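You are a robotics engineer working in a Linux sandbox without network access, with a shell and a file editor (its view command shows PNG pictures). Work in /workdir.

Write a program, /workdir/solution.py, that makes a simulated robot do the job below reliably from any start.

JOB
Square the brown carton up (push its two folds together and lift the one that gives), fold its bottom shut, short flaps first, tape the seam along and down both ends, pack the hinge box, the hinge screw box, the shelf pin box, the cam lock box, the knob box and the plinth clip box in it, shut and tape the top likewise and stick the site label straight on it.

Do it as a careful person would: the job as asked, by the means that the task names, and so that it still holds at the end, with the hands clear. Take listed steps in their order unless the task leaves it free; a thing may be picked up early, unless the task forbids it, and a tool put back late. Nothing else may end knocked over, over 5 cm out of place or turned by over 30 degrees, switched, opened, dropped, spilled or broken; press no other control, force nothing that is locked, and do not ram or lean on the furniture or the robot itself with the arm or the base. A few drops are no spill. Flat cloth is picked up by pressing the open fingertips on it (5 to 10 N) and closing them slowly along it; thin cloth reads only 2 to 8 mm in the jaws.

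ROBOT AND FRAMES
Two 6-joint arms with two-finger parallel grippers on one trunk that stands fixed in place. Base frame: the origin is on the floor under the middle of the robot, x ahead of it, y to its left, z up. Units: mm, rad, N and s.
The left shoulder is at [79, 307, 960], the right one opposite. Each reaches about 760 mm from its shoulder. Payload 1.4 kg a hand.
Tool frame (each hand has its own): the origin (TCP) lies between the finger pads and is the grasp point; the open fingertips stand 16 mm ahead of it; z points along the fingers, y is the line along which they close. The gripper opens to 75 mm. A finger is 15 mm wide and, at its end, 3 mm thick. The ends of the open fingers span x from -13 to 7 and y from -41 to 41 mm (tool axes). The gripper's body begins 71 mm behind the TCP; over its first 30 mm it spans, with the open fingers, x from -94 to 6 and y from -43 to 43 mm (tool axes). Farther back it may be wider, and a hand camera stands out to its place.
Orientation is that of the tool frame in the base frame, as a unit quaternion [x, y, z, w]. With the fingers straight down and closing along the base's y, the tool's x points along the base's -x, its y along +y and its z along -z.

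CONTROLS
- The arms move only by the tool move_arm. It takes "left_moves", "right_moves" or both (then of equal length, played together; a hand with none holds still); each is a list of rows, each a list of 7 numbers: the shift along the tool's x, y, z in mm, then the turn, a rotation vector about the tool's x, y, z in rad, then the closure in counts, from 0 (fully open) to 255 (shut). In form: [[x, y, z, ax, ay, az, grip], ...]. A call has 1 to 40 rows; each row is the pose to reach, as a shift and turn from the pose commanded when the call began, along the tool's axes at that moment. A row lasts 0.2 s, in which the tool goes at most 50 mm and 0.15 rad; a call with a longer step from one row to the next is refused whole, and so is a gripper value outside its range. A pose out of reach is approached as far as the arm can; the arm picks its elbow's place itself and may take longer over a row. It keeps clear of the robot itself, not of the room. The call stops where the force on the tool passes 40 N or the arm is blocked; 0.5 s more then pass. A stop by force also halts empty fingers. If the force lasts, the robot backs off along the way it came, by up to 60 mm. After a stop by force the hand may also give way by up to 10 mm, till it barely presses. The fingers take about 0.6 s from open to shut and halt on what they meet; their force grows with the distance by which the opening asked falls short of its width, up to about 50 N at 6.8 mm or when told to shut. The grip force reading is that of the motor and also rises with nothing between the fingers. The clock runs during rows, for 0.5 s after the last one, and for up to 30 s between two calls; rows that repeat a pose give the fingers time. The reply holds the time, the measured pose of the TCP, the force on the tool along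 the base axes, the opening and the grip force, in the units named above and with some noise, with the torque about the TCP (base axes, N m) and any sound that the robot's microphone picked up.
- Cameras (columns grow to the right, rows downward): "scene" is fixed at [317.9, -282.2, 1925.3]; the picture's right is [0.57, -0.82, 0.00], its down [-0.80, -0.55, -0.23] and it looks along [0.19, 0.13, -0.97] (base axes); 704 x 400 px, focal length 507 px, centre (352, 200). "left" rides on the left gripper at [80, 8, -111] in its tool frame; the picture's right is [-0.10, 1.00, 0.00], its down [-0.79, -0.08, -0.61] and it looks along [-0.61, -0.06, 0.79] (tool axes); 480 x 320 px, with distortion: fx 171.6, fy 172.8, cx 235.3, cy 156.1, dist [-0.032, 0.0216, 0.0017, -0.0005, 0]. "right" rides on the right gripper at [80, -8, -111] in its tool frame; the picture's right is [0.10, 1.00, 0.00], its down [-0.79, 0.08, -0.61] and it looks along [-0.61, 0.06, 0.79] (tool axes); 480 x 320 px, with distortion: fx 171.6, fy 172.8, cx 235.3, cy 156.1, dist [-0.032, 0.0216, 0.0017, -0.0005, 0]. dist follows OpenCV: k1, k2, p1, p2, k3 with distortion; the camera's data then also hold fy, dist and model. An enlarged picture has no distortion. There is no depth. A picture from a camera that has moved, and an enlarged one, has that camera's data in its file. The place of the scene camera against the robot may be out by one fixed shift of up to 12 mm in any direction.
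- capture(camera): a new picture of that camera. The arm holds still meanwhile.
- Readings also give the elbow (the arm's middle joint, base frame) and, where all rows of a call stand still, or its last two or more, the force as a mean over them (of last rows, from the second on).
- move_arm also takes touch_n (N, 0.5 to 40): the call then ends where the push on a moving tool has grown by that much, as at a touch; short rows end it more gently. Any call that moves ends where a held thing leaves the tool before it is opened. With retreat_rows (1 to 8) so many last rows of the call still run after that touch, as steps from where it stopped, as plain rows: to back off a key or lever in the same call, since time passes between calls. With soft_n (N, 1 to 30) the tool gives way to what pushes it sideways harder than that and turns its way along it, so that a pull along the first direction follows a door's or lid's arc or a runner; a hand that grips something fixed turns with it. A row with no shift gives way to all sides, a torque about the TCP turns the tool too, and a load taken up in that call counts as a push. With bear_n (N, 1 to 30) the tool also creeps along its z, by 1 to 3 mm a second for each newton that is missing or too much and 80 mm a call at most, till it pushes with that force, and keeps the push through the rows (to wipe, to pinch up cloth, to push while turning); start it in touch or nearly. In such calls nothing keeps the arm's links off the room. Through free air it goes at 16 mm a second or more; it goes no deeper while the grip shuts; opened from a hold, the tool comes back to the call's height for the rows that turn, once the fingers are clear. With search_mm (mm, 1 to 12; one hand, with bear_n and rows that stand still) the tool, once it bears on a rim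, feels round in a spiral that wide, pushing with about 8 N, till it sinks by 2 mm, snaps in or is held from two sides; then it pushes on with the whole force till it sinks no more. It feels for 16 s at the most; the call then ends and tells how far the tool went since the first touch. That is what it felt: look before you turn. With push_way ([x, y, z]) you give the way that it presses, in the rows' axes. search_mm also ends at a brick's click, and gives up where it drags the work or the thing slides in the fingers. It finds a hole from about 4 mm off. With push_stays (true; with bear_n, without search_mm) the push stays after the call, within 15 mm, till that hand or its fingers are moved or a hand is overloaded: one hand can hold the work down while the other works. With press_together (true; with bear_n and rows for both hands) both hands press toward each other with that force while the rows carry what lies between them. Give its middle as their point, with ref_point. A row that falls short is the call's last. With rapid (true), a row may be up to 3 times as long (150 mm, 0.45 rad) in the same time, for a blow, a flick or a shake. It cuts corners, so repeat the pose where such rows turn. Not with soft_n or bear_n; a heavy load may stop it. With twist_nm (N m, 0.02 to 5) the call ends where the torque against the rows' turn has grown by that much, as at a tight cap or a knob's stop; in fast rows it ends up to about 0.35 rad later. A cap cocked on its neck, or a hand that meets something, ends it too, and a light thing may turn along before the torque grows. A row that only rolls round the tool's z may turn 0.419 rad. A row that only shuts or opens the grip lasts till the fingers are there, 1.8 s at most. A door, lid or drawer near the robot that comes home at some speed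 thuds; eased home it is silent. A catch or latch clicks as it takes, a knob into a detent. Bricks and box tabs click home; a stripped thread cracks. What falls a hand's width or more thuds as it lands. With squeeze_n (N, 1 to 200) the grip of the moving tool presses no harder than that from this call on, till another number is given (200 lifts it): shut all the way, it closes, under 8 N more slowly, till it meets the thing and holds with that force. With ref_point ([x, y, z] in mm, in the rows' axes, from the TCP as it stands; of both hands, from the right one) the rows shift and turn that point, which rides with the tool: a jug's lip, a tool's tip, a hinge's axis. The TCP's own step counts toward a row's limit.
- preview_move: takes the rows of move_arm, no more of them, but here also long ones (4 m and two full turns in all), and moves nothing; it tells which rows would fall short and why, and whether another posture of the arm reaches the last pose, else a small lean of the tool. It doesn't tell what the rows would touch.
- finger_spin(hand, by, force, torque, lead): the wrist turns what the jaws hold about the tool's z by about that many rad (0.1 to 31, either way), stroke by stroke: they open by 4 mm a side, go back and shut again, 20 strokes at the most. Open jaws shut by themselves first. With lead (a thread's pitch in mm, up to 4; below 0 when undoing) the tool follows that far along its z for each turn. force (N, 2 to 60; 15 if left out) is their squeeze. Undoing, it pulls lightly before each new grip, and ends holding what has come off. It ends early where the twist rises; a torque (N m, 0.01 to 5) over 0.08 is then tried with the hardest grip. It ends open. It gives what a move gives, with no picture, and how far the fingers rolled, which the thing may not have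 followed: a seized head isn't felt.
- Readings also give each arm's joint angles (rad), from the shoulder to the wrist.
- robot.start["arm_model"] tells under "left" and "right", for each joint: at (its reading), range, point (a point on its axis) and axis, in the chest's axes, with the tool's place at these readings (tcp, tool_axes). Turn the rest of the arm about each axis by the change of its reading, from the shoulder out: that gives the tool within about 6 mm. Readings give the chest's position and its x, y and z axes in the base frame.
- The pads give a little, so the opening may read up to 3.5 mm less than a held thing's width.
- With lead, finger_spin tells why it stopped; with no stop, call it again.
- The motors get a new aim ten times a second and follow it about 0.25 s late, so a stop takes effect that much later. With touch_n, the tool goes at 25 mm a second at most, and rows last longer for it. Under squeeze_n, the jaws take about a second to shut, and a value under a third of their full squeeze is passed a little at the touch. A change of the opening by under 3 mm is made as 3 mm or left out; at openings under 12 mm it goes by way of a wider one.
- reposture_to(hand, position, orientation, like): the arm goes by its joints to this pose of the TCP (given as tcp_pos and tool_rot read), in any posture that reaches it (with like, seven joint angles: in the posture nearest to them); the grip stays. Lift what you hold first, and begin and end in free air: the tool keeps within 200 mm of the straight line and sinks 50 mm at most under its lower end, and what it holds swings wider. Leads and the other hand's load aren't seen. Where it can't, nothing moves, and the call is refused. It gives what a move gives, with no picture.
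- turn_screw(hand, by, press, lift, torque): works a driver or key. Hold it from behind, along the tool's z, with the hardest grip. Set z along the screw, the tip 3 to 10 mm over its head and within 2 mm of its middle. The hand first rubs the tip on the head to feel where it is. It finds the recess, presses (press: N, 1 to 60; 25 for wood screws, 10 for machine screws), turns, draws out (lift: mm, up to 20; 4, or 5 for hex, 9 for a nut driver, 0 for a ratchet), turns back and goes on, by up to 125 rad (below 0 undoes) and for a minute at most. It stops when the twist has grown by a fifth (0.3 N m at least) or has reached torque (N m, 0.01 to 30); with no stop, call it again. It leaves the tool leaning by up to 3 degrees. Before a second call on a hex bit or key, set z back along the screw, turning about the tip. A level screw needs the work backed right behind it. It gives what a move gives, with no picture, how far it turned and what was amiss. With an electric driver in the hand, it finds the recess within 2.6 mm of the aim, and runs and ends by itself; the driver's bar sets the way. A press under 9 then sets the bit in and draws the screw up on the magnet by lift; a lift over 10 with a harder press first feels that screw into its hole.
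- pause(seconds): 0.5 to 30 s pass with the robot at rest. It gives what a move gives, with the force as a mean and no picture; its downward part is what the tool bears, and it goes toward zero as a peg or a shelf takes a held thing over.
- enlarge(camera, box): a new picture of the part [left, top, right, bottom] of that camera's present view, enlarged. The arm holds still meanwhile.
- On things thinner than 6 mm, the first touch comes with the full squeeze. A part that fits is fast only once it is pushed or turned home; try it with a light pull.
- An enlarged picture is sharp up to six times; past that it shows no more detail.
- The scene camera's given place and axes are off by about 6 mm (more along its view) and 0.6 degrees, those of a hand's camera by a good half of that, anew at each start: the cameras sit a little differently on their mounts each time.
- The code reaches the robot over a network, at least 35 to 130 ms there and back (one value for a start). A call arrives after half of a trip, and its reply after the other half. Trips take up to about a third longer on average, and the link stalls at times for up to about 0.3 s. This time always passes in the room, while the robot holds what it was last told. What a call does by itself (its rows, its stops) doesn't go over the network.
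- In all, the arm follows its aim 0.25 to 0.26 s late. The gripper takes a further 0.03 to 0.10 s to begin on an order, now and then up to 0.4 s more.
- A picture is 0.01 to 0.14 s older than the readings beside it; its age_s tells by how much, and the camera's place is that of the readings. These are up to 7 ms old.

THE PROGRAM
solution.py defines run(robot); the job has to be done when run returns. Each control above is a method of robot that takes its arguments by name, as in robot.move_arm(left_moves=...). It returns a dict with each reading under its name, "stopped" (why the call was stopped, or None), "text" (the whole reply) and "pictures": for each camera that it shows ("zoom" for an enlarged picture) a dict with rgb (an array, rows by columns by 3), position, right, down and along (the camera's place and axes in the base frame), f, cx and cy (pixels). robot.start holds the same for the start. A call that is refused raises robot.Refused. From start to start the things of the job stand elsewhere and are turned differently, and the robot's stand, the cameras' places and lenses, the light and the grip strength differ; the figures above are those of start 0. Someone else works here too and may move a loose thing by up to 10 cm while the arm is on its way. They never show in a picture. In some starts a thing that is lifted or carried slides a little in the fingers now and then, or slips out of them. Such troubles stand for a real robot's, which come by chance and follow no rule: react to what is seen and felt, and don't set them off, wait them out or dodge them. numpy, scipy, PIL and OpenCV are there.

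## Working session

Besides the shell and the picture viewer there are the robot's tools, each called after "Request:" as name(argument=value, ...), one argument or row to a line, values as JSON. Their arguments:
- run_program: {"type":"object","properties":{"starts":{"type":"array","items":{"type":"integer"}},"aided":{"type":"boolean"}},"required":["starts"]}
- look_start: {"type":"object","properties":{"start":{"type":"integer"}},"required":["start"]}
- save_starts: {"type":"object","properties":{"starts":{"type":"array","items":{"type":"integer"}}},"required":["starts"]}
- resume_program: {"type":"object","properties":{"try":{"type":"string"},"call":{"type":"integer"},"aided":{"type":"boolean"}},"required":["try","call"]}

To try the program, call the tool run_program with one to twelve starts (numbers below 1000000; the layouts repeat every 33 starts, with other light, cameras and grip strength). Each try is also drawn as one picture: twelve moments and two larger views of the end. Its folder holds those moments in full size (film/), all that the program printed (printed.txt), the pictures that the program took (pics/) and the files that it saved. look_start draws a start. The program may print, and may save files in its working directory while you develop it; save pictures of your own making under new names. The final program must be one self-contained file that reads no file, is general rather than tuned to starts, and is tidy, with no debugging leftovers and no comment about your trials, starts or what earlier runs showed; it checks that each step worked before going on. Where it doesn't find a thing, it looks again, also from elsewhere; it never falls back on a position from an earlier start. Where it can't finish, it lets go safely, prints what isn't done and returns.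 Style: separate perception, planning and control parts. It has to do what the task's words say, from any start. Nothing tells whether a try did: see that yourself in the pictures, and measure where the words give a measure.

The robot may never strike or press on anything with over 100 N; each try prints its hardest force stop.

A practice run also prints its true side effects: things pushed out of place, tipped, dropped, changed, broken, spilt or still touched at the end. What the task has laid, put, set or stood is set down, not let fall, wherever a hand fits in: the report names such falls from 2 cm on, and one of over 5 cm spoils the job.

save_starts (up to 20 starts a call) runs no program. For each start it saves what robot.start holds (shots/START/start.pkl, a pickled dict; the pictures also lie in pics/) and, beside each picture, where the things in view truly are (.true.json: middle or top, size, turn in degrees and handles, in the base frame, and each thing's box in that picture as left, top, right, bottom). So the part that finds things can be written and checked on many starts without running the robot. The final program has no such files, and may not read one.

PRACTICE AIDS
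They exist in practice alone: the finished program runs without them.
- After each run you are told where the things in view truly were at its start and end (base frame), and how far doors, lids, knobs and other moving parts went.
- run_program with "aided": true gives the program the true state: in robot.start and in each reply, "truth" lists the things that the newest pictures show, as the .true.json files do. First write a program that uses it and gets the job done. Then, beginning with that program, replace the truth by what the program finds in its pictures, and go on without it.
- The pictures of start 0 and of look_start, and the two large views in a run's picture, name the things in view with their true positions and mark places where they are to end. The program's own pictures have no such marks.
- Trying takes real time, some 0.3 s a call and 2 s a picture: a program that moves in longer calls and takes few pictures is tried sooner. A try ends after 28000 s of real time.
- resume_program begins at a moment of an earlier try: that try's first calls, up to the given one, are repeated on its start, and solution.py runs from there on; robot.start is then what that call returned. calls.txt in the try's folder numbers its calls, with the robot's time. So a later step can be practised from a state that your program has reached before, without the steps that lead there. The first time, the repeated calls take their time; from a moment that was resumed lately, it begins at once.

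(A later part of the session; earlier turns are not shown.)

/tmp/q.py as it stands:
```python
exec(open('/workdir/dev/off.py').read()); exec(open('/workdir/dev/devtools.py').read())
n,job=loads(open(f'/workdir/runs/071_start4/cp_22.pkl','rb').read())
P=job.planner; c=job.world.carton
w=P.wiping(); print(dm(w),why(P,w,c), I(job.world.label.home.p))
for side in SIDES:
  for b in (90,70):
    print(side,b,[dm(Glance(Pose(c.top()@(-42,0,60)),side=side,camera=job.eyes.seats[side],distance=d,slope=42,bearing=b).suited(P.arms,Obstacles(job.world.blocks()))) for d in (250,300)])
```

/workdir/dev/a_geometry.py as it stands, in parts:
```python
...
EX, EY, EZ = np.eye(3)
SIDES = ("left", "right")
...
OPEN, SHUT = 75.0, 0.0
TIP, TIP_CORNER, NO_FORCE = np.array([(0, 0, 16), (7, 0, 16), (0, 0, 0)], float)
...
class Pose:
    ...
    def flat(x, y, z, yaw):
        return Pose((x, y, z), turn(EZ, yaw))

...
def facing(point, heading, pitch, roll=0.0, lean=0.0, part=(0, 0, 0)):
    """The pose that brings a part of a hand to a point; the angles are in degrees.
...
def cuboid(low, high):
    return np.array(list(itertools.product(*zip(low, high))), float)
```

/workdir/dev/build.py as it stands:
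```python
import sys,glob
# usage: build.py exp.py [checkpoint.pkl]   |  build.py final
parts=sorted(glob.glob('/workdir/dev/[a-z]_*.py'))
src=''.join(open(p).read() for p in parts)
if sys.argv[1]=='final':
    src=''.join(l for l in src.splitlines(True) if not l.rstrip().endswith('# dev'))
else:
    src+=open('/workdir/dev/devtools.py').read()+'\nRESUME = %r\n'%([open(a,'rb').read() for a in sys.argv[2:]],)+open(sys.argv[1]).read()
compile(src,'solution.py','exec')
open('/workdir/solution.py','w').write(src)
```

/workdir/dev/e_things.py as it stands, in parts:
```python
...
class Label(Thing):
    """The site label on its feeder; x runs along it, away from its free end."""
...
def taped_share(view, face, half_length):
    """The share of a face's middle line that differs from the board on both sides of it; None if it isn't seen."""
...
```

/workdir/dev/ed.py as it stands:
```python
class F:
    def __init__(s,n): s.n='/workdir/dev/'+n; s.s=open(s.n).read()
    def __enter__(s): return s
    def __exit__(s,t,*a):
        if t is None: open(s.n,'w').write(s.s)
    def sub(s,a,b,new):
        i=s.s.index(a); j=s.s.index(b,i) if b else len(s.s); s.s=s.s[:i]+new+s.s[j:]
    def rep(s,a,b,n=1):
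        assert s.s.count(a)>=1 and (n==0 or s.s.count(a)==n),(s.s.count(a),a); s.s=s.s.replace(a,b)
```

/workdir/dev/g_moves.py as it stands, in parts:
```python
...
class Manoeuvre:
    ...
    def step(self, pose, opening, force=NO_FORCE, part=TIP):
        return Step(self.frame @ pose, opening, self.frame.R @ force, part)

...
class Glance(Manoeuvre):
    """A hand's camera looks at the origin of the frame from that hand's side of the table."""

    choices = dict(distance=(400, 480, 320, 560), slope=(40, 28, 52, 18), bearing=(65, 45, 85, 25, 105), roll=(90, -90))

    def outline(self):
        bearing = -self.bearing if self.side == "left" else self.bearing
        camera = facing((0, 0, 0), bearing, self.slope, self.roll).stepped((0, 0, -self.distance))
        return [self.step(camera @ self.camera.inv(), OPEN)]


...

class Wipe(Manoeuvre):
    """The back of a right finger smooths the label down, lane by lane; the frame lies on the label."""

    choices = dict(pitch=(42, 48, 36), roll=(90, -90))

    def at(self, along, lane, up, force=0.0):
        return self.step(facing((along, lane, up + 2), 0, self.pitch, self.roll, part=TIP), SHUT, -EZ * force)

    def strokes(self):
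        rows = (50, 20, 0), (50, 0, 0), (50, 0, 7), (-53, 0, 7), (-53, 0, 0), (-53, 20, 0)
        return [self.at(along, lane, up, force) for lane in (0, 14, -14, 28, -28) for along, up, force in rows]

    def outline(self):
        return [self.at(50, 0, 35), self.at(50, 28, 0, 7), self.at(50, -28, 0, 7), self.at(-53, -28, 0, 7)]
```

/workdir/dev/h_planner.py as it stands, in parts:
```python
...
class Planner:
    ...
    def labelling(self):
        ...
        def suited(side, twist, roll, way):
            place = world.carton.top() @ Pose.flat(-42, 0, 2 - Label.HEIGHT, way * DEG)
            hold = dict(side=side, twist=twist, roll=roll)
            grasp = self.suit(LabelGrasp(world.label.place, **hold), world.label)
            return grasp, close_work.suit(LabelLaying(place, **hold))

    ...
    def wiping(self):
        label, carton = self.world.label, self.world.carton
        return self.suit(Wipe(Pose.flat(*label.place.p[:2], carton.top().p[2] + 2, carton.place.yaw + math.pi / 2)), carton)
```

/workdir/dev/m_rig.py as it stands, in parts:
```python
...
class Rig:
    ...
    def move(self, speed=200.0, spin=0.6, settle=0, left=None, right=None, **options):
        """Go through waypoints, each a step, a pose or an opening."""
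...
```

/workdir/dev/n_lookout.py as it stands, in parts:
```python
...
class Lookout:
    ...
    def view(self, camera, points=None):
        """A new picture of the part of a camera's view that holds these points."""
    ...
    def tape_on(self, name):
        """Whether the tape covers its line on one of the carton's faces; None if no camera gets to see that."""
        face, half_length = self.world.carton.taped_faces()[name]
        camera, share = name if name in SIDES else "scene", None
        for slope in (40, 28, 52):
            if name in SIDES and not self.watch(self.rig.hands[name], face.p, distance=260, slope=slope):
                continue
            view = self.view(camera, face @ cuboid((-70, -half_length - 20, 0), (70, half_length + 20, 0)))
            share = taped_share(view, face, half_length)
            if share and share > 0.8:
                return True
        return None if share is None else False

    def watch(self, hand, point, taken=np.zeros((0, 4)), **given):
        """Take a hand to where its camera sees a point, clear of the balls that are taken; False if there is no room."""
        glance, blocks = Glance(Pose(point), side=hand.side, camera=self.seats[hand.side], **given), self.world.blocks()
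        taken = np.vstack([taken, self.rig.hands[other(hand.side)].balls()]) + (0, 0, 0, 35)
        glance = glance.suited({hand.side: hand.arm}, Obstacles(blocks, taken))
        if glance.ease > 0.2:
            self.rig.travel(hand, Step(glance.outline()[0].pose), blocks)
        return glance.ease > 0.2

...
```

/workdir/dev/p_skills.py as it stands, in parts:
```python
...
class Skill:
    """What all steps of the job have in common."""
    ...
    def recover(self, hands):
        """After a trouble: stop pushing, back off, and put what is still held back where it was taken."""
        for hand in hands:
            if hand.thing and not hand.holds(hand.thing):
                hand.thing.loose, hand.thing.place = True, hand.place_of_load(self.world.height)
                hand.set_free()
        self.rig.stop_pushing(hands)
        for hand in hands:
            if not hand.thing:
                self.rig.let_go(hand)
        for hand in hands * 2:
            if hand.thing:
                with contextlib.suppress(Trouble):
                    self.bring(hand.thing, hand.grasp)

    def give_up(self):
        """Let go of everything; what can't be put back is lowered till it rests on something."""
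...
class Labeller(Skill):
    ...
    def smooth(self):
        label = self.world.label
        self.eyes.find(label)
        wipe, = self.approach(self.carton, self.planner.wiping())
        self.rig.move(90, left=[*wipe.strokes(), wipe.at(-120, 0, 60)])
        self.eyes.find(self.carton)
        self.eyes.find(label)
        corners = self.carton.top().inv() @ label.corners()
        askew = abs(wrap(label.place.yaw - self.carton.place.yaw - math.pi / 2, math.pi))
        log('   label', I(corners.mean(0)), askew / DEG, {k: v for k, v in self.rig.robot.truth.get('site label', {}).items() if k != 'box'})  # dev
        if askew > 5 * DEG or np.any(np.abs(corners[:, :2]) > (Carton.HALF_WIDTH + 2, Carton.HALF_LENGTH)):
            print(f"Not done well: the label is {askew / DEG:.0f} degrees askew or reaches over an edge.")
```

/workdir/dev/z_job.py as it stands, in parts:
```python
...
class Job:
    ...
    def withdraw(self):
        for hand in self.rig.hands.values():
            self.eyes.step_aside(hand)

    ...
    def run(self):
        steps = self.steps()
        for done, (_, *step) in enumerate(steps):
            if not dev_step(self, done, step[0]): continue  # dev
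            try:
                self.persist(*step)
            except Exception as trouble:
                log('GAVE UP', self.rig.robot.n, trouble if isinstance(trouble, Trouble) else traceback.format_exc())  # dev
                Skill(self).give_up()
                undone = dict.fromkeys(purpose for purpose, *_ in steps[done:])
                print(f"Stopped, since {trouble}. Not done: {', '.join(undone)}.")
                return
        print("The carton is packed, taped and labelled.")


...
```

Request:
resume_program(
  try="071_start4",
  call=608,
  aided=true,
)

```text
start 4: the program ran to its end; ended at 986 s after 51 calls; force stops 0; side effects: none; picture: runs/072_start4/film.png
truly, at the start (base frame, mm): brown carton middle [477.0, -218.0, 742.0], turned -90.0 degrees; hinge box middle [575.0, 232.0, 758.0], turned 59.0 degrees; brown carton inside top [432.0, -218.0, 828.0], turned -90.0 degrees; hinge screw box middle [467.0, 20.0, 756.0], turned 159.0 degrees; shelf pin box middle [348.0, 40.0, 754.0], turned 98.0 degrees; cam lock box middle [464.0, 226.0, 757.0], turned 9.0 degrees; knob box middle [354.0, 206.0, 759.0], turned 80.0 degrees; plinth clip box middle [454.0, 121.0, 757.0], turned -38.0 degrees; site label middle [616.0, 72.0, 815.0], turned -103.0 degrees; brown carton left bottom flap middle [387.0, -183.0, 749.0], turned to 0.0 degrees (shut 90.0, open 0.0); brown carton front bottom flap middle [383.0, -218.0, 742.0], turned to 0.0 degrees (shut 90.0, open 0.0); brown carton left wall middle [477.0, -183.0, 749.0], turned to 2.0 degrees (shut 90.0, open 0.0); brown carton back bottom flap middle [383.0, -388.0, 752.0], turned to 0.0 degrees (shut 90.0, open 0.0); brown carton back wall middle [477.0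, -388.0, 752.0], turned to 178.0 degrees (shut 90.0, open 0.0); brown carton left top flap middle [567.0, -183.0, 749.0], turned to 0.0 degrees (shut 90.0, open 0.0); brown carton front top flap middle [570.0, -218.0, 742.0], turned to 0.0 degrees (shut 90.0, open 0.0)
truly, at the end (base frame, mm): brown carton middle [540.0, -244.0, 792.0], turned -70.0 degrees; site label middle [416.0, -287.0, 846.0], turned -159.0 degrees; brown carton right top flap middle [486.0, -349.0, 839.0], turned to 90.0 degrees (shut 90.0, open 0.0); brown carton back top flap middle [418.0, -290.0, 843.0], turned to 90.2 degrees (shut 90.0, open 0.0); brown carton front top flap middle [499.0, -259.0, 843.0], turned to 90.3 degrees (shut 90.0, open 0.0); brown carton right wall middle [501.0, -389.0, 792.0], turned to 89.6 degrees (shut 90.0, open 0.0); brown carton back wall middle [377.0, -305.0, 792.0], turned to 90.4 degrees (shut 90.0, open 0.0); brown carton left top flap middle [432.0, -201.0, 839.0], turned to 90.0 degrees (shut 90.0, open 0.0); brown carton left wall middle [416.0, -161.0, 792.0], turned to 89.6 degrees (shut 90.0, open 0.0); brown carton front bottom flap middle [499.0, -259.0, 742.0], turned to 90.0 degrees (shut 90.0, open 0.0); brown carton left bottom flap middle [432.0, -201.0, 745.0], turned to 89.7 degrees (shut 90.0, open 0.0); red tape gun middle [495.0, -598.0, 769.0], turned 11.0 degrees; leaflet middle [778.0, -234.0, 873.0], turned -92.0 degrees; label feeder middle [642.0, 66.0, 777.0], turned -103.0 degrees
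truly, parts that move: brown carton left bottom flap turns from 90 (shut) to 0 (open) degrees: 0 at the start, 0 to 89.7 on the way, 89.7 at the end; brown carton front bottom flap turns from 90 (shut) to 0 (open) degrees: 0 at the start, 0 to 90 on the way, 90 at the end; brown carton left wall turns from 90 (shut) to 0 (open) degrees: 2 at the start, 2 to 89.6 on the way, 89.6 at the end; brown carton back bottom flap turns from 90 (shut) to 0 (open) degrees: 0 at the start, 0 to 90 on the way, 90 at the end; brown carton back wall turns from 90 (shut) to 0 (open) degrees: 178 at the start, 90.4 to 178 on the way, 90.4 at the end; brown carton left top flap turns from 90 (shut) to 0 (open) degrees: 0 at the start, 0 to 90.1 on the way, 90 at the end; brown carton front top flap turns from 90 (shut) to 0 (open) degrees: 0 at the start, 0 to 90.3 on the way, 90.3 at the end; brown carton right top flap turns from 90 (shut) to 0 (open) degrees: 84.5 at the start, 84.4 to 90 on the way, 90 at the end
Trying again, since the hands have no room to work on the carton.
Trying again, since the hands have no room to work on the carton.
Stopped, since the hands have no room to work on the carton. Not done: smooth the label down, take the hands away.
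```

```bash
cd /workdir/dev && cat > /tmp/e.py <<'EOF'
exec(open('/workdir/dev/ed.py').read())
with F('g_moves.py') as f:
    f.rep("bearing=(65, 45, 85, 25, 105), roll=(90, -90))", "bearing=(65, 45, 85, 25, 105), roll=(90, 0, 180))")
    f.sub('class Wipe(', None, '''class Wipe(Manoeuvre):
    """The back of a right finger is drawn across the label, lane by lane; the frame lies on the label."""

    choices = dict(pitch=(42, 48, 36), roll=(90, -90))

    def at(self, across, lane, up, force=0.0):
        return self.step(facing((across, lane, up + 2), 0, self.pitch, self.roll, part=TIP), SHUT, -EZ * force)

    def strokes(self):
        rows = (35, 15, 0), (35, 0, 0), (35, 0, 6), (-31, 0, 6), (-31, 0, 0), (-31, 15, 0)
        return [self.at(across, sign * lane, up, force)
                for lane in (7, 21, 35, 49) for sign in (1, -1) for across, up, force in rows]

    def outline(self):
        return [self.at(35, 0, 45), self.at(35, 49, 0, 6), self.at(-31, 49, 0, 6), self.at(-31, -49, 0, 6)]
''')
with F('h_planner.py') as f:
    f.rep("carton.place.yaw + math.pi / 2)), carton)", "carton.place.yaw)), carton)")
with F('p_skills.py') as f:
    f.rep("self.rig.move(90, left=[*wipe.strokes(), wipe.at(-120, 0, 60)])", "self.rig.move(90, right=[*wipe.strokes(), wipe.outline()[0]])\n        self.eyes.watch(self.right, wipe.frame.p)")
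EOF
python3 /tmp/e.py;  export OMP_NUM_THREADS=1; python3 /tmp/q.py; python3 build.py exp/a.py ../runs/072_start4/cp_22.pkl; grep -v truth ../runs/072_start4/log.txt | head -12
```

```text
Wipe(42 90) 1.00 step2 joints -11,-3,160,-21,23,68 618,77,737
left 90 ['Glance(250 42 90 180) 1.00', 'Glance(300 42 90 180) 1.00']
left 70 ['Glance(250 42 70 180) 1.00', 'Glance(300 42 70 180) 1.00']
right 90 ['Glance(250 42 90 90) 0.64', 'Glance(300 42 90 90) -1.21']
right 70 ['Glance(250 42 70 90) 1.00', 'Glance(300 42 70 90) 0.40']

plan LabelGrasp(15) 1.00
[612]  saw site label by srl [0.61, 0.83, 0.83, 0.83] at 618,77/-12 moved 0,0/0.2
[615] lifted | l tip 577,70,907 lag -1,-8,-9 push -3,1,2 g0.3
plan LabelLaying(25) 1.00
[619]  saw carton by srl [0.3, 0.77, 0.77, 0.77] at 461,-273/21 moved 0,-1/0.3 spread 90 flaps 90,90,90,90
[622]  saw site label by sr [0.35, 0.74, 0.74, 0.74] at 437,-313/-70 moved 9,-8/-0.4
[623] laid | l tip 392,-258,861 lag -1,-8,2 push -5,8,4 g0.3
== checkpoint 22 call 626 t968 -> smooth
[629]  saw site label by srl [0.64, 0.65, 0.65, 0.65] at 421,-287/-69 moved 0,0/0.6
[632]  saw site label by srl [0.62, 0.65, 0.65, 0.65] at 420,-287/-69 moved -1,0/0.4
plan Wipe(42 90) -1.03
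```

```bash
cd /workdir/dev && cat > /tmp/e.py <<'EOF'
exec(open('/workdir/dev/ed.py').read())
with F('h_planner.py') as f:
    f.rep("Pose.flat(-42, 0, 2 - Label.HEIGHT", "Pose.flat(-40, 0, 2 - Label.HEIGHT")
with F('n_lookout.py') as f:
    f.sub('        camera, share = name if name in SIDES', '    def watch(', '''        region, verdict = face @ cuboid((-70, -half_length - 20, 0), (70, half_length + 20, 0)), None
        for camera, slope in zip([name] * 3 if name in SIDES else ("scene", *SIDES), (40, 28, 52)):
            if camera == "scene" or self.watch(self.rig.hands[camera], face.p, distance=260, slope=slope):
                share = taped_share(self.view(camera, region), face, half_length)
                verdict = verdict if share is None else bool(share > 0.8)
            if verdict:
                break
        return verdict

''')
with F('z_job.py') as f:
    f.rep('''                Skill(self).give_up()
''','''                with contextlib.suppress(Trouble):
                    Skill(self).give_up()
                    self.withdraw()
''')
EOF
python3 /tmp/e.py; python3 build.py exp/a.py
```

```text
(no output)
```

Request:
run_program(
  starts=[0,1,2,3,5,6,7,8],
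  aided=true,
)

```text
start 0: the program ran to its end; ended at 866 s after 565 calls; force stops 0; side effects: none; picture: runs/073_start0/film.png
truly, at the start (base frame, mm): hinge box middle [407.0, 112.0, 758.0], turned -112.0 degrees; brown carton inside top [500.0, -270.0, 828.0], turned -90.0 degrees; hinge screw box middle [386.0, -28.0, 756.0], turned 164.0 degrees; shelf pin box middle [461.0, -96.0, 754.0], turned -159.0 degrees; cam lock box middle [628.0, 78.0, 757.0], turned -86.0 degrees; knob box middle [531.0, 67.0, 759.0], turned -2.0 degrees; plinth clip box middle [542.0, -88.0, 757.0], turned -89.0 degrees; site label middle [665.0, -25.0, 815.0], turned -90.0 degrees; brown carton left bottom flap middle [455.0, -235.0, 749.0], turned to 0.0 degrees (shut 90.0, open 0.0); brown carton front bottom flap middle [451.0, -270.0, 742.0], turned to 0.0 degrees (shut 90.0, open 0.0); brown carton left wall middle [545.0, -235.0, 749.0], turned to 2.0 degrees (shut 90.0, open 0.0); brown carton back bottom flap middle [451.0, -440.0, 752.0], turned to 0.0 degrees (shut 90.0, open 0.0); brown carton back wall middle [545.0, -440.0, 752.0], turned to 178.0 degrees (shut 90.0, open 0.0); brown carton left top flap middle [635.0, -235.0, 749.0], turned to 0.0 degrees (shut 90.0, open 0.0); brown carton front top flap middle [639.0, -270.0, 742.0], turned to 0.0 degrees (shut 90.0, open 0.0)
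truly, at the end (base frame, mm): brown carton middle [763.0, -279.0, 792.0], turned -81.0 degrees; hinge box middle [407.0, 112.0, 758.0], turned -112.0 degrees; brown carton inside top [678.0, -293.0, 748.0], turned -81.0 degrees; hinge screw box middle [386.0, -28.0, 756.0], turned 164.0 degrees; shelf pin box middle [460.0, -93.0, 754.0], turned -158.0 degrees; cam lock box middle [628.0, 78.0, 757.0], turned -86.0 degrees; knob box middle [531.0, 67.0, 759.0], turned -2.0 degrees; plinth clip box middle [542.0, -88.0, 757.0], turned -89.0 degrees; site label middle [665.0, -25.0, 815.0], turned -90.0 degrees
truly, parts that move: brown carton left bottom flap turns from 90 (shut) to 0 (open) degrees: 0 at the start, 0 to 166.5 on the way, 89.9 at the end; brown carton front bottom flap turns from 90 (shut) to 0 (open) degrees: 0 at the start, -1.5 to 90.3 on the way, 90.2 at the end; brown carton left wall turns from 90 (shut) to 0 (open) degrees: 2 at the start, 2 to 135 on the way, 91.1 at the end; brown carton back bottom flap turns from 90 (shut) to 0 (open) degrees: 0 at the start, -1.5 to 90.3 on the way, 90.1 at the end; brown carton back wall turns from 90 (shut) to 0 (open) degrees: 178 at the start, 45 to 178 on the way, 88.9 at the end; brown carton left top flap turns from 90 (shut) to 0 (open) degrees: 0 at the start, -27.4 to 10.5 on the way, -12.1 at the end; brown carton front top flap turns from 90 (shut) to 0 (open) degrees: 0 at the start, -3.8 to 2.3 on the way, -0.8 at the end; brown carton back top flap turns from 90 (shut) to 0 (open) degrees: 0 at the start, -0.5 to 4.7 on the way, -0.2 at the end
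Trying again, since tape is missing on the carton's left face.
Trying again, since tape is missing on the carton's right face.
Trying again, since the carton did not lie down.
Trying again, since the carton is not where it was.
Trying again, since the carton is not where it was.
Trying again, since the carton is not where it was.
Trying again, since the fingers missed the flap.
Stopped, since the carton is not to be seen. Not done: turn the carton over, pack the boxes, fold the top, tape the top, put the tape gun back, stick the label on, smooth the label down, take the hands away.

start 1: the program ran to its end; ended at 920 s after 565 calls; force stops 0; side effects: none; picture: runs/073_start1/film.png
truly, at the start (base frame, mm): brown carton middle [385.0, -95.0, 742.0], turned -93.0 degrees; hinge box middle [336.0, 270.0, 758.0], turned -89.0 degrees; brown carton inside top [340.0, -92.0, 828.0], turned -93.0 degrees; hinge screw box middle [264.0, 112.0, 756.0], turned 108.0 degrees; shelf pin box middle [404.0, 91.0, 754.0], turned -110.0 degrees; cam lock box middle [299.0, 385.0, 757.0], turned -45.0 degrees; knob box middle [438.0, 189.0, 759.0], turned 79.0 degrees; plinth clip box middle [453.0, 321.0, 757.0], turned -178.0 degrees; site label middle [574.0, 140.0, 815.0], turned -70.0 degrees; brown carton left bottom flap middle [297.0, -55.0, 749.0], turned to 0.0 degrees (shut 90.0, open 0.0); brown carton front bottom flap middle [291.0, -90.0, 742.0], turned to 0.0 degrees (shut 90.0, open 0.0); brown carton left wall middle [387.0, -60.0, 749.0], turned to 2.0 degrees (shut 90.0, open 0.0); brown carton back bottom flap middle [282.0, -260.0, 752.0], turned to 0.0 degrees (shut 90.0, open 0.0); brown carton left top flap middle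 [476.0, -64.0, 749.0], turned to 0.0 degrees (shut 90.0, open 0.0); brown carton front top flap middle [479.0, -100.0, 742.0], turned to 0.0 degrees (shut 90.0, open 0.0); brown carton back wall middle [376.0, -264.0, 752.0], turned to 178.0 degrees (shut 90.0, open 0.0)
truly, at the end (base frame, mm): brown carton middle [527.0, -208.0, 792.0], turned -67.0 degrees; hinge box middle [444.0, -319.0, 765.0], turned -156.0 degrees; brown carton inside top [447.0, -242.0, 748.0], turned -67.0 degrees; hinge screw box middle [506.0, -299.0, 763.0], turned 24.0 degrees; shelf pin box middle [419.0, -251.0, 757.0], turned 24.0 degrees; cam lock box middle [473.0, -232.0, 762.0], turned -158.0 degrees; knob box middle [420.0, -260.0, 797.0], turned 22.0 degrees; plinth clip box middle [477.0, -247.0, 797.0], turned 23.0 degrees; site label middle [574.0, 140.0, 815.0], turned -70.0 degrees; brown carton back top flap middle [368.0, -278.0, 886.0], turned to 1.2 degrees (shut 90.0, open 0.0)
truly, parts that move: brown carton left bottom flap turns from 90 (shut) to 0 (open) degrees: 0 at the start, 0 to 155.4 on the way, 89.7 at the end; brown carton front bottom flap turns from 90 (shut) to 0 (open) degrees: 0 at the start, -1.4 to 90.3 on the way, 90 at the end; brown carton left wall turns from 90 (shut) to 0 (open) degrees: 2 at the start, 2 to 135 on the way, 89.3 at the end; brown carton back bottom flap turns from 90 (shut) to 0 (open) degrees: 0 at the start, -3.2 to 90.3 on the way, 90 at the end; brown carton left top flap turns from 90 (shut) to 0 (open) degrees: 0 at the start, 0 to 161.7 on the way, 87 at the end; brown carton front top flap turns from 90 (shut) to 0 (open) degrees: 0 at the start, -6.3 to 78.8 on the way, 38.5 at the end; brown carton back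 wall turns from 90 (shut) to 0 (open) degrees: 178 at the start, 45 to 178 on the way, 90.7 at the end; brown carton back top flap turns from 90 (shut) to 0 (open) degrees: 0 at the start, -0.3 to 3 on the way, 1.2 at the end
Trying again, since the hinge box is not where it was.
Trying again, since the hands have no room to work on the carton.
Trying again, since the hands have no room to work on the carton.
Trying again, since the hands have no room to work on the carton.
Stopped, since the hands have no room to work on the carton. Not done: tape the top, put the tape gun back, stick the label on, smooth the label down, take the hands away.

start 2: the program ran to its end; ended at 1054 s after 686 calls; force stops 0; side effects: none; picture: runs/073_start2/film.png
truly, at the start (base frame, mm): brown carton middle [481.0, -240.0, 742.0], turned -76.0 degrees; hinge box middle [548.0, 54.0, 758.0], turned -91.0 degrees; brown carton inside top [437.0, -250.0, 828.0], turned -76.0 degrees; hinge screw box middle [421.0, 53.0, 756.0], turned 4.0 degrees; shelf pin box middle [445.0, -51.0, 754.0], turned 4.0 degrees; cam lock box middle [676.0, 164.0, 757.0], turned 67.0 degrees; knob box middle [525.0, 242.0, 759.0], turned 78.0 degrees; plinth clip box middle [547.0, -47.0, 757.0], turned 71.0 degrees; site label middle [668.0, 19.0, 815.0], turned -98.0 degrees; brown carton left bottom flap middle [385.0, -227.0, 749.0], turned to 0.0 degrees (shut 90.0, open 0.0); brown carton front bottom flap middle [389.0, -262.0, 742.0], turned to 0.0 degrees (shut 90.0, open 0.0); brown carton left wall middle [472.0, -205.0, 749.0], turned to 2.0 degrees (shut 90.0, open 0.0); brown carton left top flap middle [560.0, -184.0, 749.0], turned to 0.0 degrees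 (shut 90.0, open 0.0); brown carton back bottom flap middle [429.0, -427.0, 752.0], turned to 0.0 degrees (shut 90.0, open 0.0); brown carton front top flap middle [572.0, -218.0, 742.0], turned to 0.0 degrees (shut 90.0, open 0.0); brown carton back wall middle [521.0, -405.0, 752.0], turned to 178.0 degrees (shut 90.0, open 0.0)
truly, at the end (base frame, mm): brown carton middle [460.0, -248.0, 792.0], turned -50.0 degrees; hinge box middle [416.0, -377.0, 765.0], turned -140.0 degrees; hinge screw box middle [469.0, -340.0, 763.0], turned -140.0 degrees; shelf pin box middle [371.0, -319.0, 757.0], turned 40.0 degrees; knob box middle [375.0, -325.0, 797.0], turned 39.0 degrees; plinth clip box middle [426.0, -297.0, 797.0], turned 39.0 degrees; site label middle [359.0, -330.0, 845.0], turned -141.0 degrees; brown carton back wall middle [328.0, -360.0, 792.0], turned to 90.6 degrees (shut 90.0, open 0.0); brown carton back top flap middle [361.0, -333.0, 843.0], turned to 90.2 degrees (shut 90.0, open 0.0); brown carton left top flap middle [344.0, -244.0, 839.0], turned to 90.0 degrees (shut 90.0, open 0.0)
truly, parts that move: brown carton left bottom flap turns from 90 (shut) to 0 (open) degrees: 0 at the start, 0 to 154 on the way, 89.7 at the end; brown carton front bottom flap turns from 90 (shut) to 0 (open) degrees: 0 at the start, -1.5 to 90.3 on the way, 90 at the end; brown carton left wall turns from 90 (shut) to 0 (open) degrees: 2 at the start, 2 to 135 on the way, 89.4 at the end; brown carton left top flap turns from 90 (shut) to 0 (open) degrees: 0 at the start, -1.1 to 163.4 on the way, 90 at the end; brown carton back bottom flap turns from 90 (shut) to 0 (open) degrees: 0 at the start, -2.1 to 90.3 on the way, 90 at the end; brown carton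 front top flap turns from 90 (shut) to 0 (open) degrees: 0 at the start, -1.5 to 90.3 on the way, 90.2 at the end; brown carton back wall turns from 90 (shut) to 0 (open) degrees: 178 at the start, 45 to 178 on the way, 90.6 at the end; brown carton back top flap turns from 90 (shut) to 0 (open) degrees: 0 at the start, -0.8 to 90.3 on the way, 90.2 at the end
Trying again, since a box is not where it was.
Trying again, since a box is not where it was.
Trying again, since stopped in row 6 (right hand): the held thing left the tool; the commanded pose is now the measured one.
Trying again, since stopped in row 6 (right hand): the held thing left the tool; the commanded pose is now the measured one.
The carton is packed, taped and labelled.

start 3: the program ran to its end; ended at 1094 s after 652 calls; force stops 0; side effects: none; picture: runs/073_start3/film.png
truly, at the start (base frame, mm): brown carton middle [518.0, -265.0, 742.0], turned -86.0 degrees; hinge box middle [443.0, 200.0, 758.0], turned -129.0 degrees; brown carton inside top [473.0, -268.0, 828.0], turned -86.0 degrees; hinge screw box middle [398.0, 26.0, 756.0], turned -151.0 degrees; shelf pin box middle [428.0, -93.0, 754.0], turned -96.0 degrees; cam lock box middle [556.0, 168.0, 757.0], turned -64.0 degrees; knob box middle [546.0, 57.0, 759.0], turned -117.0 degrees; plinth clip box middle [525.0, -75.0, 757.0], turned -117.0 degrees; site label middle [726.0, -72.0, 815.0], turned -62.0 degrees; brown carton left bottom flap middle [426.0, -236.0, 749.0], turned to 0.0 degrees (shut 90.0, open 0.0); brown carton front bottom flap middle [424.0, -271.0, 742.0], turned to 0.0 degrees (shut 90.0, open 0.0); brown carton left wall middle [516.0, -230.0, 749.0], turned to 2.0 degrees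 (shut 90.0, open 0.0); brown carton back bottom flap middle [436.0, -441.0, 752.0], turned to 0.0 degrees (shut 90.0, open 0.0); brown carton back wall middle [529.0, -434.0, 752.0], turned to 178.0 degrees (shut 90.0, open 0.0); brown carton left top flap middle [605.0, -224.0, 749.0], turned to 0.0 degrees (shut 90.0, open 0.0); brown carton front top flap middle [611.0, -259.0, 742.0], turned to 0.0 degrees (shut 90.0, open 0.0)
truly, at the end (base frame, mm): brown carton middle [446.0, -229.0, 792.0], turned -42.0 degrees; hinge box middle [419.0, -360.0, 765.0], turned -132.0 degrees; hinge screw box middle [470.0, -314.0, 763.0], turned 49.0 degrees; shelf pin box middle [368.0, -308.0, 757.0], turned -132.0 degrees; cam lock box middle [411.0, -269.0, 762.0], turned -132.0 degrees; knob box middle [373.0, -315.0, 797.0], turned -135.0 degrees; plinth clip box middle [420.0, -281.0, 797.0], turned -133.0 degrees; site label middle [356.0, -321.0, 845.0], turned 47.0 degrees; brown carton back wall middle [330.0, -358.0, 792.0], turned to 90.2 degrees (shut 90.0, open 0.0); brown carton back top flap middle [359.0, -326.0, 843.0], turned to 90.2 degrees (shut 90.0, open 0.0); brown carton left top flap middle [330.0, -240.0, 839.0], turned to 90.0 degrees (shut 90.0, open 0.0); brown carton left wall middle [297.0, -212.0, 792.0], turned to 89.8 degrees (shut 90.0, open 0.0)
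truly, parts that move: brown carton left bottom flap turns from 90 (shut) to 0 (open) degrees: 0 at the start, 0 to 161 on the way, 89.7 at the end; brown carton front bottom flap turns from 90 (shut) to 0 (open) degrees: 0 at the start, -1.6 to 90.3 on the way, 90 at the end; brown carton left wall turns from 90 (shut) to 0 (open) degrees: 2 at the start, 2 to 135 on the way, 89.8 at the end; brown carton back bottom flap turns from 90 (shut) to 0 (open) degrees: 0 at the start, -2 to 90.4 on the way, 90 at the end; brown carton back wall turns from 90 (shut) to 0 (open) degrees: 178 at the start, 45 to 178 on the way, 90.2 at the end; brown carton left top flap turns from 90 (shut) to 0 (open) degrees: 0 at the start, -1.5 to 155.5 on the way, 90 at the end; brown carton front top flap turns from 90 (shut) to 0 (open) degrees: 0 at the start, -0.5 to 90.3 on the way, 90.2 at the end; brown carton back top flap turns from 90 (shut) to 0 (open) degrees: 0 at the start, -0.4 to 90.3 on the way, 90.2 at the end
The carton is packed, taped and labelled.

start 5: the program ran to its end; ended at 178 s after 105 calls; force stops 1, the hardest at 40 N; side effects: none; picture: runs/073_start5/film.png
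truly, at the start (base frame, mm): brown carton middle [491.0, -179.0, 742.0], turned -87.0 degrees; hinge box middle [349.0, 276.0, 758.0], turned 18.0 degrees; brown carton inside top [446.0, -181.0, 828.0], turned -87.0 degrees; hinge screw box middle [313.0, 66.0, 756.0], turned 134.0 degrees; shelf pin box middle [443.0, 217.0, 754.0], turned -127.0 degrees; cam lock box middle [551.0, 258.0, 757.0], turned -156.0 degrees; knob box middle [423.0, 130.0, 759.0], turned -94.0 degrees; plinth clip box middle [450.0, 45.0, 757.0], turned 151.0 degrees; site label middle [556.0, 46.0, 815.0], turned -104.0 degrees; brown carton left bottom flap middle [399.0, -149.0, 749.0], turned to 0.0 degrees (shut 90.0, open 0.0); brown carton front bottom flap middle [397.0, -184.0, 742.0], turned to 0.0 degrees (shut 90.0, open 0.0); brown carton left wall middle [489.0, -144.0, 749.0], turned to 2.0 degrees (shut 90.0, open 0.0); brown carton left top flap middle [579.0, -139.0, 749.0], turned to 0.0 degrees (shut 90.0, open 0.0); brown carton back bottom flap middle [406.0, -354.0, 752.0], turned to 0.0 degrees (shut 90.0, open 0.0); label feeder middle [582.0, 40.0, 777.0], turned -104.0 degrees; brown carton front top flap middle [584.0, -174.0, 742.0], turned to 0.0 degrees (shut 90.0, open 0.0)
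truly, at the end (base frame, mm): brown carton middle [480.0, -214.0, 742.0], turned -84.0 degrees; hinge box middle [349.0, 276.0, 758.0], turned 18.0 degrees; brown carton inside top [436.0, -219.0, 828.0], turned -84.0 degrees; hinge screw box middle [313.0, 66.0, 756.0], turned 134.0 degrees; shelf pin box middle [443.0, 217.0, 754.0], turned -127.0 degrees; cam lock box middle [551.0, 258.0, 757.0], turned -156.0 degrees; knob box middle [423.0, 130.0, 759.0], turned -94.0 degrees; plinth clip box middle [450.0, 45.0, 757.0], turned 151.0 degrees; site label middle [556.0, 46.0, 815.0], turned -104.0 degrees; brown carton back bottom flap middle [403.0, -386.0, 793.0], turned to 0.1 degrees (shut 90.0, open 0.0); brown carton right bottom flap middle [411.0, -424.0, 765.0], turned to -0.1 degrees (shut 90.0, open 0.0)
truly, parts that move: brown carton left bottom flap turns from 90 (shut) to 0 (open) degrees: 0 at the start, -0.6 to 0 on the way, -0.6 at the end; brown carton front bottom flap turns from 90 (shut) to 0 (open) degrees: 0 at the start, 0 to 1.1 on the way, 1 at the end; brown carton left wall turns from 90 (shut) to 0 (open) degrees: 2 at the start, 2 to 69.4 on the way, 16.1 at the end; brown carton left top flap turns from 90 (shut) to 0 (open) degrees: 0 at the start, 0 to 0 on the way, 0 at the end; brown carton back bottom flap turns from 90 (shut) to 0 (open) degrees: 0 at the start, 0 to 0.1 on the way, 0.1 at the end; brown carton front top flap turns from 90 (shut) to 0 (open) degrees: 0 at the start, 0 to 0.6 on the way, 0.6 at the end; brown carton back wall turns from 90 (shut) to 0 (open) degrees: 178 at the start, 110.6 to 178 on the way, 163.9 at the end; brown carton back top flap turns from 90 (shut) to 0 (open) degrees: 0 at the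 start, 0 to 0 on the way, -0 at the end
Trying again, since stopped in row 17 (left hand): the force on the tool passed its limit at 40 N (the readings are from after the stop); the commanded pose is now the measured one.
Stopped, since the carton is not to be seen. Not done: square the carton up, stand the carton up, lay the tape gun ready, fold the bottom, tape the bottom, turn the carton over, pack the boxes, fold the top, tape the top, put the tape gun back, stick the label on, smooth the label down, take the hands away.

start 6: the program ran to its end; ended at 557 s after 347 calls; force stops 0; side effects: none; picture: runs/073_start6/film.png
truly, at the start (base frame, mm): brown carton middle [459.0, -214.0, 742.0], turned -100.0 degrees; hinge box middle [340.0, 280.0, 758.0], turned -74.0 degrees; brown carton inside top [415.0, -207.0, 828.0], turned -100.0 degrees; hinge screw box middle [466.0, 149.0, 756.0], turned -168.0 degrees; shelf pin box middle [394.0, 94.0, 754.0], turned 2.0 degrees; cam lock box middle [480.0, 8.0, 757.0], turned 107.0 degrees; knob box middle [643.0, 168.0, 759.0], turned 159.0 degrees; plinth clip box middle [318.0, 106.0, 757.0], turned 102.0 degrees; site label middle [610.0, 3.0, 815.0], turned -55.0 degrees; brown carton left bottom flap middle [376.0, -164.0, 749.0], turned to 0.0 degrees (shut 90.0, open 0.0); brown carton front bottom flap middle [366.0, -198.0, 742.0], turned to 0.0 degrees (shut 90.0, open 0.0); brown carton left wall middle [465.0, -180.0, 749.0], turned to 2.0 degrees (shut 90.0, open 0.0); brown carton back bottom flap middle [338.0, -366.0, 752.0], turned to 0.0 degrees (shut 90.0, open 0.0); brown carton left top flap middle [553.0, -195.0, 749.0], turned to 0.0 degrees (shut 90.0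, open 0.0); brown carton front top flap middle [551.0, -230.0, 742.0], turned to 0.0 degrees (shut 90.0, open 0.0); brown carton back wall middle [430.0, -382.0, 752.0], turned to 178.0 degrees (shut 90.0, open 0.0)
truly, at the end (base frame, mm): brown carton middle [378.0, -285.0, 876.0], turned -76.0 degrees; hinge box middle [340.0, 280.0, 758.0], turned -74.0 degrees; brown carton inside top [462.0, -264.0, 921.0], turned -76.0 degrees; hinge screw box middle [466.0, 149.0, 756.0], turned -168.0 degrees; shelf pin box middle [394.0, 94.0, 754.0], turned 2.0 degrees; cam lock box middle [480.0, 8.0, 757.0], turned 107.0 degrees; knob box middle [643.0, 168.0, 759.0], turned 159.0 degrees; plinth clip box middle [318.0, 106.0, 757.0], turned 102.0 degrees; site label middle [610.0, 3.0, 815.0], turned -55.0 degrees
truly, parts that move: brown carton left bottom flap turns from 90 (shut) to 0 (open) degrees: 0 at the start, 0 to 158.5 on the way, 90.7 at the end; brown carton front bottom flap turns from 90 (shut) to 0 (open) degrees: 0 at the start, -1.4 to 90.3 on the way, 90.3 at the end; brown carton left wall turns from 90 (shut) to 0 (open) degrees: 2 at the start, 2 to 135 on the way, 89.4 at the end; brown carton back bottom flap turns from 90 (shut) to 0 (open) degrees: 0 at the start, -4.3 to 90.3 on the way, 90.3 at the end; brown carton left top flap turns from 90 (shut) to 0 (open) degrees: 0 at the start, 0 to 0 on the way, 0 at the end; brown carton front top flap turns from 90 (shut) to 0 (open) degrees: 0 at the start, 0 to 2.2 on the way, 1.9 at the end; brown carton back wall turns from 90 (shut) to 0 (open) degrees: 178 at the start, 45 to 178 on the way, 90.6 at the end; brown carton back top flap turns from 90 (shut) to 0 (open) degrees: 0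 at the start, 0 to 2.1 on the way, 0.5 at the end
Trying again, since the left hand cannot reach that far.
Trying again, since the left hand cannot reach that far.
Trying again, since the left hand cannot reach that far.
Stopped, since the left hand cannot reach that far. Not done: tape the bottom, turn the carton over, pack the boxes, fold the top, tape the top, put the tape gun back, stick the label on, smooth the label down, take the hands away.

start 7: the program ran to its end; ended at 562 s after 341 calls; force stops 0; side effects: none; picture: runs/073_start7/film.png
truly, at the start (base frame, mm): brown carton middle [411.0, -120.0, 742.0], turned -90.0 degrees; hinge box middle [405.0, 319.0, 758.0], turned -64.0 degrees; brown carton inside top [366.0, -120.0, 828.0], turned -90.0 degrees; hinge screw box middle [342.0, 158.0, 756.0], turned 165.0 degrees; shelf pin box middle [289.0, 64.0, 754.0], turned 177.0 degrees; cam lock box middle [524.0, 317.0, 757.0], turned -144.0 degrees; knob box middle [295.0, 280.0, 759.0], turned 122.0 degrees; plinth clip box middle [437.0, 108.0, 757.0], turned -72.0 degrees; site label middle [580.0, 127.0, 815.0], turned -111.0 degrees; brown carton left bottom flap middle [321.0, -84.0, 749.0], turned to 0.0 degrees (shut 90.0, open 0.0); brown carton front bottom flap middle [317.0, -119.0, 742.0], turned to 0.0 degrees (shut 90.0, open 0.0); brown carton left wall middle [411.0, -85.0, 749.0], turned to 2.0 degrees (shut 90.0, open 0.0); brown carton back bottom flap middle [316.0, -289.0, 752.0], turned to 0.0 degrees (shut 90.0, open 0.0); brown carton left top flap middle [501.0, -86.0, 749.0], turned to 0.0 degrees (shut 90.0, open 0.0); brown carton front top flap middle [505.0, -121.0, 742.0], turned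 to 0.0 degrees (shut 90.0, open 0.0); brown carton back wall middle [410.0, -290.0, 752.0], turned to 178.0 degrees (shut 90.0, open 0.0)
truly, at the end (base frame, mm): brown carton middle [706.0, -186.0, 792.0], turned -90.0 degrees; hinge box middle [405.0, 319.0, 758.0], turned -64.0 degrees; brown carton inside top [620.0, -186.0, 748.0], turned -90.0 degrees; hinge screw box middle [342.0, 158.0, 756.0], turned 165.0 degrees; shelf pin box middle [289.0, 64.0, 754.0], turned 177.0 degrees; cam lock box middle [524.0, 317.0, 757.0], turned -144.0 degrees; knob box middle [295.0, 280.0, 759.0], turned 122.0 degrees; plinth clip box middle [437.0, 108.0, 757.0], turned -72.0 degrees; site label middle [580.0, 127.0, 815.0], turned -111.0 degrees
truly, parts that move: brown carton left bottom flap turns from 90 (shut) to 0 (open) degrees: 0 at the start, 0 to 157.4 on the way, 89.9 at the end; brown carton front bottom flap turns from 90 (shut) to 0 (open) degrees: 0 at the start, -1.5 to 90.3 on the way, 90.2 at the end; brown carton left wall turns from 90 (shut) to 0 (open) degrees: 2 at the start, 2 to 135 on the way, 89.2 at the end; brown carton back bottom flap turns from 90 (shut) to 0 (open) degrees: 0 at the start, -5 to 90.3 on the way, 90.2 at the end; brown carton left top flap turns from 90 (shut) to 0 (open) degrees: 0 at the start, 0 to 1.7 on the way, 1.4 at the end; brown carton front top flap turns from 90 (shut) to 0 (open) degrees: 0 at the start, -0.7 to 1.7 on the way, 1.3 at the end; brown carton back wall turns from 90 (shut) to 0 (open) degrees: 178 at the start, 45 to 178 on the way, 90.8 at the end; brown carton back top flap turns from 90 (shut) to 0 (open) degrees: 0 at the start, -1.2 to 2.1 on the way, 1.4 at the end
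Trying again, since the fingers missed the flap.
Trying again, since the fingers missed the flap.
Trying again, since the fingers missed the flap.
Stopped, since the fingers missed the flap. Not done: turn the carton over, pack the boxes, fold the top, tape the top, put the tape gun back, stick the label on, smooth the label down, take the hands away.

start 8: the program ran to its end; ended at 1127 s after 705 calls; force stops 0; side effects: none; picture: runs/073_start8/film.png
truly, at the start (base frame, mm): brown carton middle [458.0, -141.0, 742.0], turned -69.0 degrees; hinge box middle [373.0, 278.0, 758.0], turned 46.0 degrees; brown carton inside top [417.0, -157.0, 828.0], turned -69.0 degrees; hinge screw box middle [375.0, 152.0, 756.0], turned 43.0 degrees; shelf pin box middle [346.0, 41.0, 754.0], turned -177.0 degrees; cam lock box middle [499.0, 262.0, 757.0], turned 135.0 degrees; knob box middle [540.0, 157.0, 759.0], turned -104.0 degrees; plinth clip box middle [502.0, 60.0, 757.0], turned -76.0 degrees; site label middle [648.0, 104.0, 815.0], turned -82.0 degrees; brown carton left bottom flap middle [362.0, -140.0, 749.0], turned to 0.0 degrees (shut 90.0, open 0.0); brown carton front bottom flap middle [371.0, -175.0, 742.0], turned to 0.0 degrees (shut 90.0, open 0.0); brown carton left wall middle [446.0, -108.0, 749.0], turned to 2.0 degrees (shut 90.0, open 0.0); brown carton back bottom flap middle [431.0, -333.0, 752.0], turned to 0.0 degrees (shut 90.0, open 0.0); brown carton back wall middle [519.0, -300.0, 752.0], turned to 178.0 degrees (shut 90.0, open 0.0); brown carton left top flap middle [530.0, -76.0, 749.0], turned to 0.0 degrees (shut 90.0, open 0.0); brown carton front top flap middle [546.0, -108.0, 742.0], turned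 to 0.0 degrees (shut 90.0, open 0.0)
truly, at the end (base frame, mm): brown carton middle [461.0, -174.0, 792.0], turned -55.0 degrees; hinge box middle [404.0, -298.0, 765.0], turned 34.0 degrees; hinge screw box middle [461.0, -266.0, 763.0], turned 35.0 degrees; shelf pin box middle [364.0, -235.0, 757.0], turned 34.0 degrees; knob box middle [368.0, -241.0, 797.0], turned -148.0 degrees; plinth clip box middle [422.0, -219.0, 797.0], turned -146.0 degrees; site label middle [356.0, -250.0, 845.0], turned -146.0 degrees; brown carton back wall middle [317.0, -272.0, 792.0], turned to 89.5 degrees (shut 90.0, open 0.0)
truly, parts that move: brown carton left bottom flap turns from 90 (shut) to 0 (open) degrees: 0 at the start, 0 to 153 on the way, 89.7 at the end; brown carton front bottom flap turns from 90 (shut) to 0 (open) degrees: 0 at the start, -1.5 to 90.3 on the way, 90 at the end; brown carton left wall turns from 90 (shut) to 0 (open) degrees: 2 at the start, 2 to 135 on the way, 90.5 at the end; brown carton back bottom flap turns from 90 (shut) to 0 (open) degrees: 0 at the start, -1.8 to 90.4 on the way, 90 at the end; brown carton back wall turns from 90 (shut) to 0 (open) degrees: 178 at the start, 45 to 178 on the way, 89.5 at the end; brown carton left top flap turns from 90 (shut) to 0 (open) degrees: 0 at the start, -0.1 to 151.4 on the way, 90 at the end; brown carton front top flap turns from 90 (shut) to 0 (open) degrees: 0 at the start, -4.8 to 90.3 on the way, 90.2 at the end; brown carton back top flap turns from 90 (shut) to 0 (open) degrees: 0 at the start, -1.2 to 90.3 on the way, 90.2 at the end
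Trying again, since right hand out of reach, approached as far as the arm can: row 8 (row 8: the arm would meet the other arm; short by 7.0 mm and 0.0 rad).
Trying again, since the carton is not where it was.
The carton is packed, taped and labelled.
```

```bash
cd /workdir
for s in 0 1 5 6 7 8; do echo "# $s"; grep -B3 -m1 "TROUBLE" runs/073_start$s/log.txt | grep -v rip | cut -c1-190; done; grep -B2 -m2 "no room" runs/073_start1/log.txt | tail -3 | cut -c1-200; grep -h "leant" runs/073*/log.txt; for s in 0 1 2 3 7 8; do grep -o "arms -\?[0-9]*" runs/073_start$s/log.txt | cut -c6- | head -44 | tr '\n' ' '; echo; done
```

```text
# 0
[240]  saw carton by s [0.45, 0.78, 0.8, 0.81] at 473,-286/23 moved 3,-4/2.0 spread 92 flaps 90,90,90,90
    truth: carton 392,-326,876 yaw -67.0 tilt 90, bbf 53, bw 89, fbf 53, lbf 90, lw 91
   tape left 1.00 4,6,10,16
TROUBLE 246 tape is missing on the carton's left face
# 1
[304]  saw hinge box by srl [0.25, 0.24, 0.3, 0.29] FAILED
[307]  saw hinge box by srl [0.44, 0.96, 0.96, 0.96] at 427,3/25 moved 70,3/-0.2
[307]  saw hinge box by srl [0.33, 0.45, 0.34, 0.25] FAILED
TROUBLE 307 the hinge box is not where it was
# 5
   flat 403.66 [ -28.8 -276.2    5.2] [-22.3 127.3   1.1]
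   span 16.19
   !! 78 stopped in row 17 (left hand): the force on the tool passed its limit at 40 N (the readings are from after the stop)
TROUBLE 78 stopped in row 17 (left hand): the force on the tool passed its limit at 40 N (the readings are from after the stop); the commanded pose is now the measured one
# 6
   roller (-25, 12, 71) arms 79 -1,-3,0 trim 0,7,0 push [-0.5  0.8 -6.4]
   roller (4, 12, 70) arms 49 -1,-2,0 trim 1,9,0 push [-0.3  0.8 -6.7]
TROUBLE 216 the left hand cannot reach that far
# 7
== checkpoint 11 call 262 t453 -> stand_up
plan StandUp(40 80 -90) 1.00
[267]  saw carton by srl [0.41, 0.88, 0.88, 0.87] at 500,-195/13 moved 0,0/0.0 spread 90 flaps 1,0,0,-1
TROUBLE 271 the fingers missed the flap
# 8
   roller (112, 12, 42) arms 38 0,1,0 trim 4,6,0 push [ 0.8 -0.3 -7.3]
   !! 554 right hand out of reach: row 8 (row 8: the arm would meet the other arm; short by 7.0 mm and 0.0 rad)
TROUBLE 554 right hand out of reach, approached as far as the arm can: row 8 (row 8: the arm would meet the other arm; short by 7.0 mm and 0.0 rad)
[541]  saw carton by srl [0.32, 0.91, 0.88, 0.91] at 441,-241/23 moved 0,0/-0.1 spread 92 flaps 82,83,2,37
plan Clasp(90 90 -45) 1.00 NearFlap(5) -1.18
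TROUBLE 541 the hands have no room to work on the carton
   !! 242 the left forearm leant on something, up to 5 N
   !! 243 the left forearm leant on something, up to 5 N | heard: snap
   !! 560 the left forearm leant on something, up to 5 N
   !! 230 the left forearm leant on something, up to 4 N
   !! 558 the left forearm leant on something, up to 10 N | heard: snap
   !! 630 the left forearm leant on something, up to 6 N | heard: snap
191 191 188 182 178 160 158 137 106 74 44 75 59 46 43 46 45 54 51 48 46 39 190 191 187 183 180 159 158 141 107 75 45 75 58 44 41 43 44 53 49 45 46 46 
178 178 176 173 171 152 151 133 103 72 45 71 55 37 30 33 36 40 38 38 40 39 
185 184 181 178 175 155 154 136 105 74 47 76 57 42 38 37 38 44 43 41 41 33 181 181 180 178 176 157 156 135 103 75 46 77 59 43 38 39 39 43 43 41 34 26 
192 191 189 185 183 163 161 141 106 76 44 80 62 46 41 43 46 53 49 49 49 40 196 195 192 190 189 166 166 145 112 79 48 80 61 45 41 45 46 38 38 37 29 22 
189 188 187 184 183 161 160 142 107 76 47 79 62 46 45 47 50 47 48 47 41 40 
186 185 181 177 175 155 154 135 102 71 43 74 59 42 37 40 39 46 44 41 40 31 187 187 184 182 181 159 159 140 109 78 49 76 59 41 36 37 38 191 191 188 186 186 
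```

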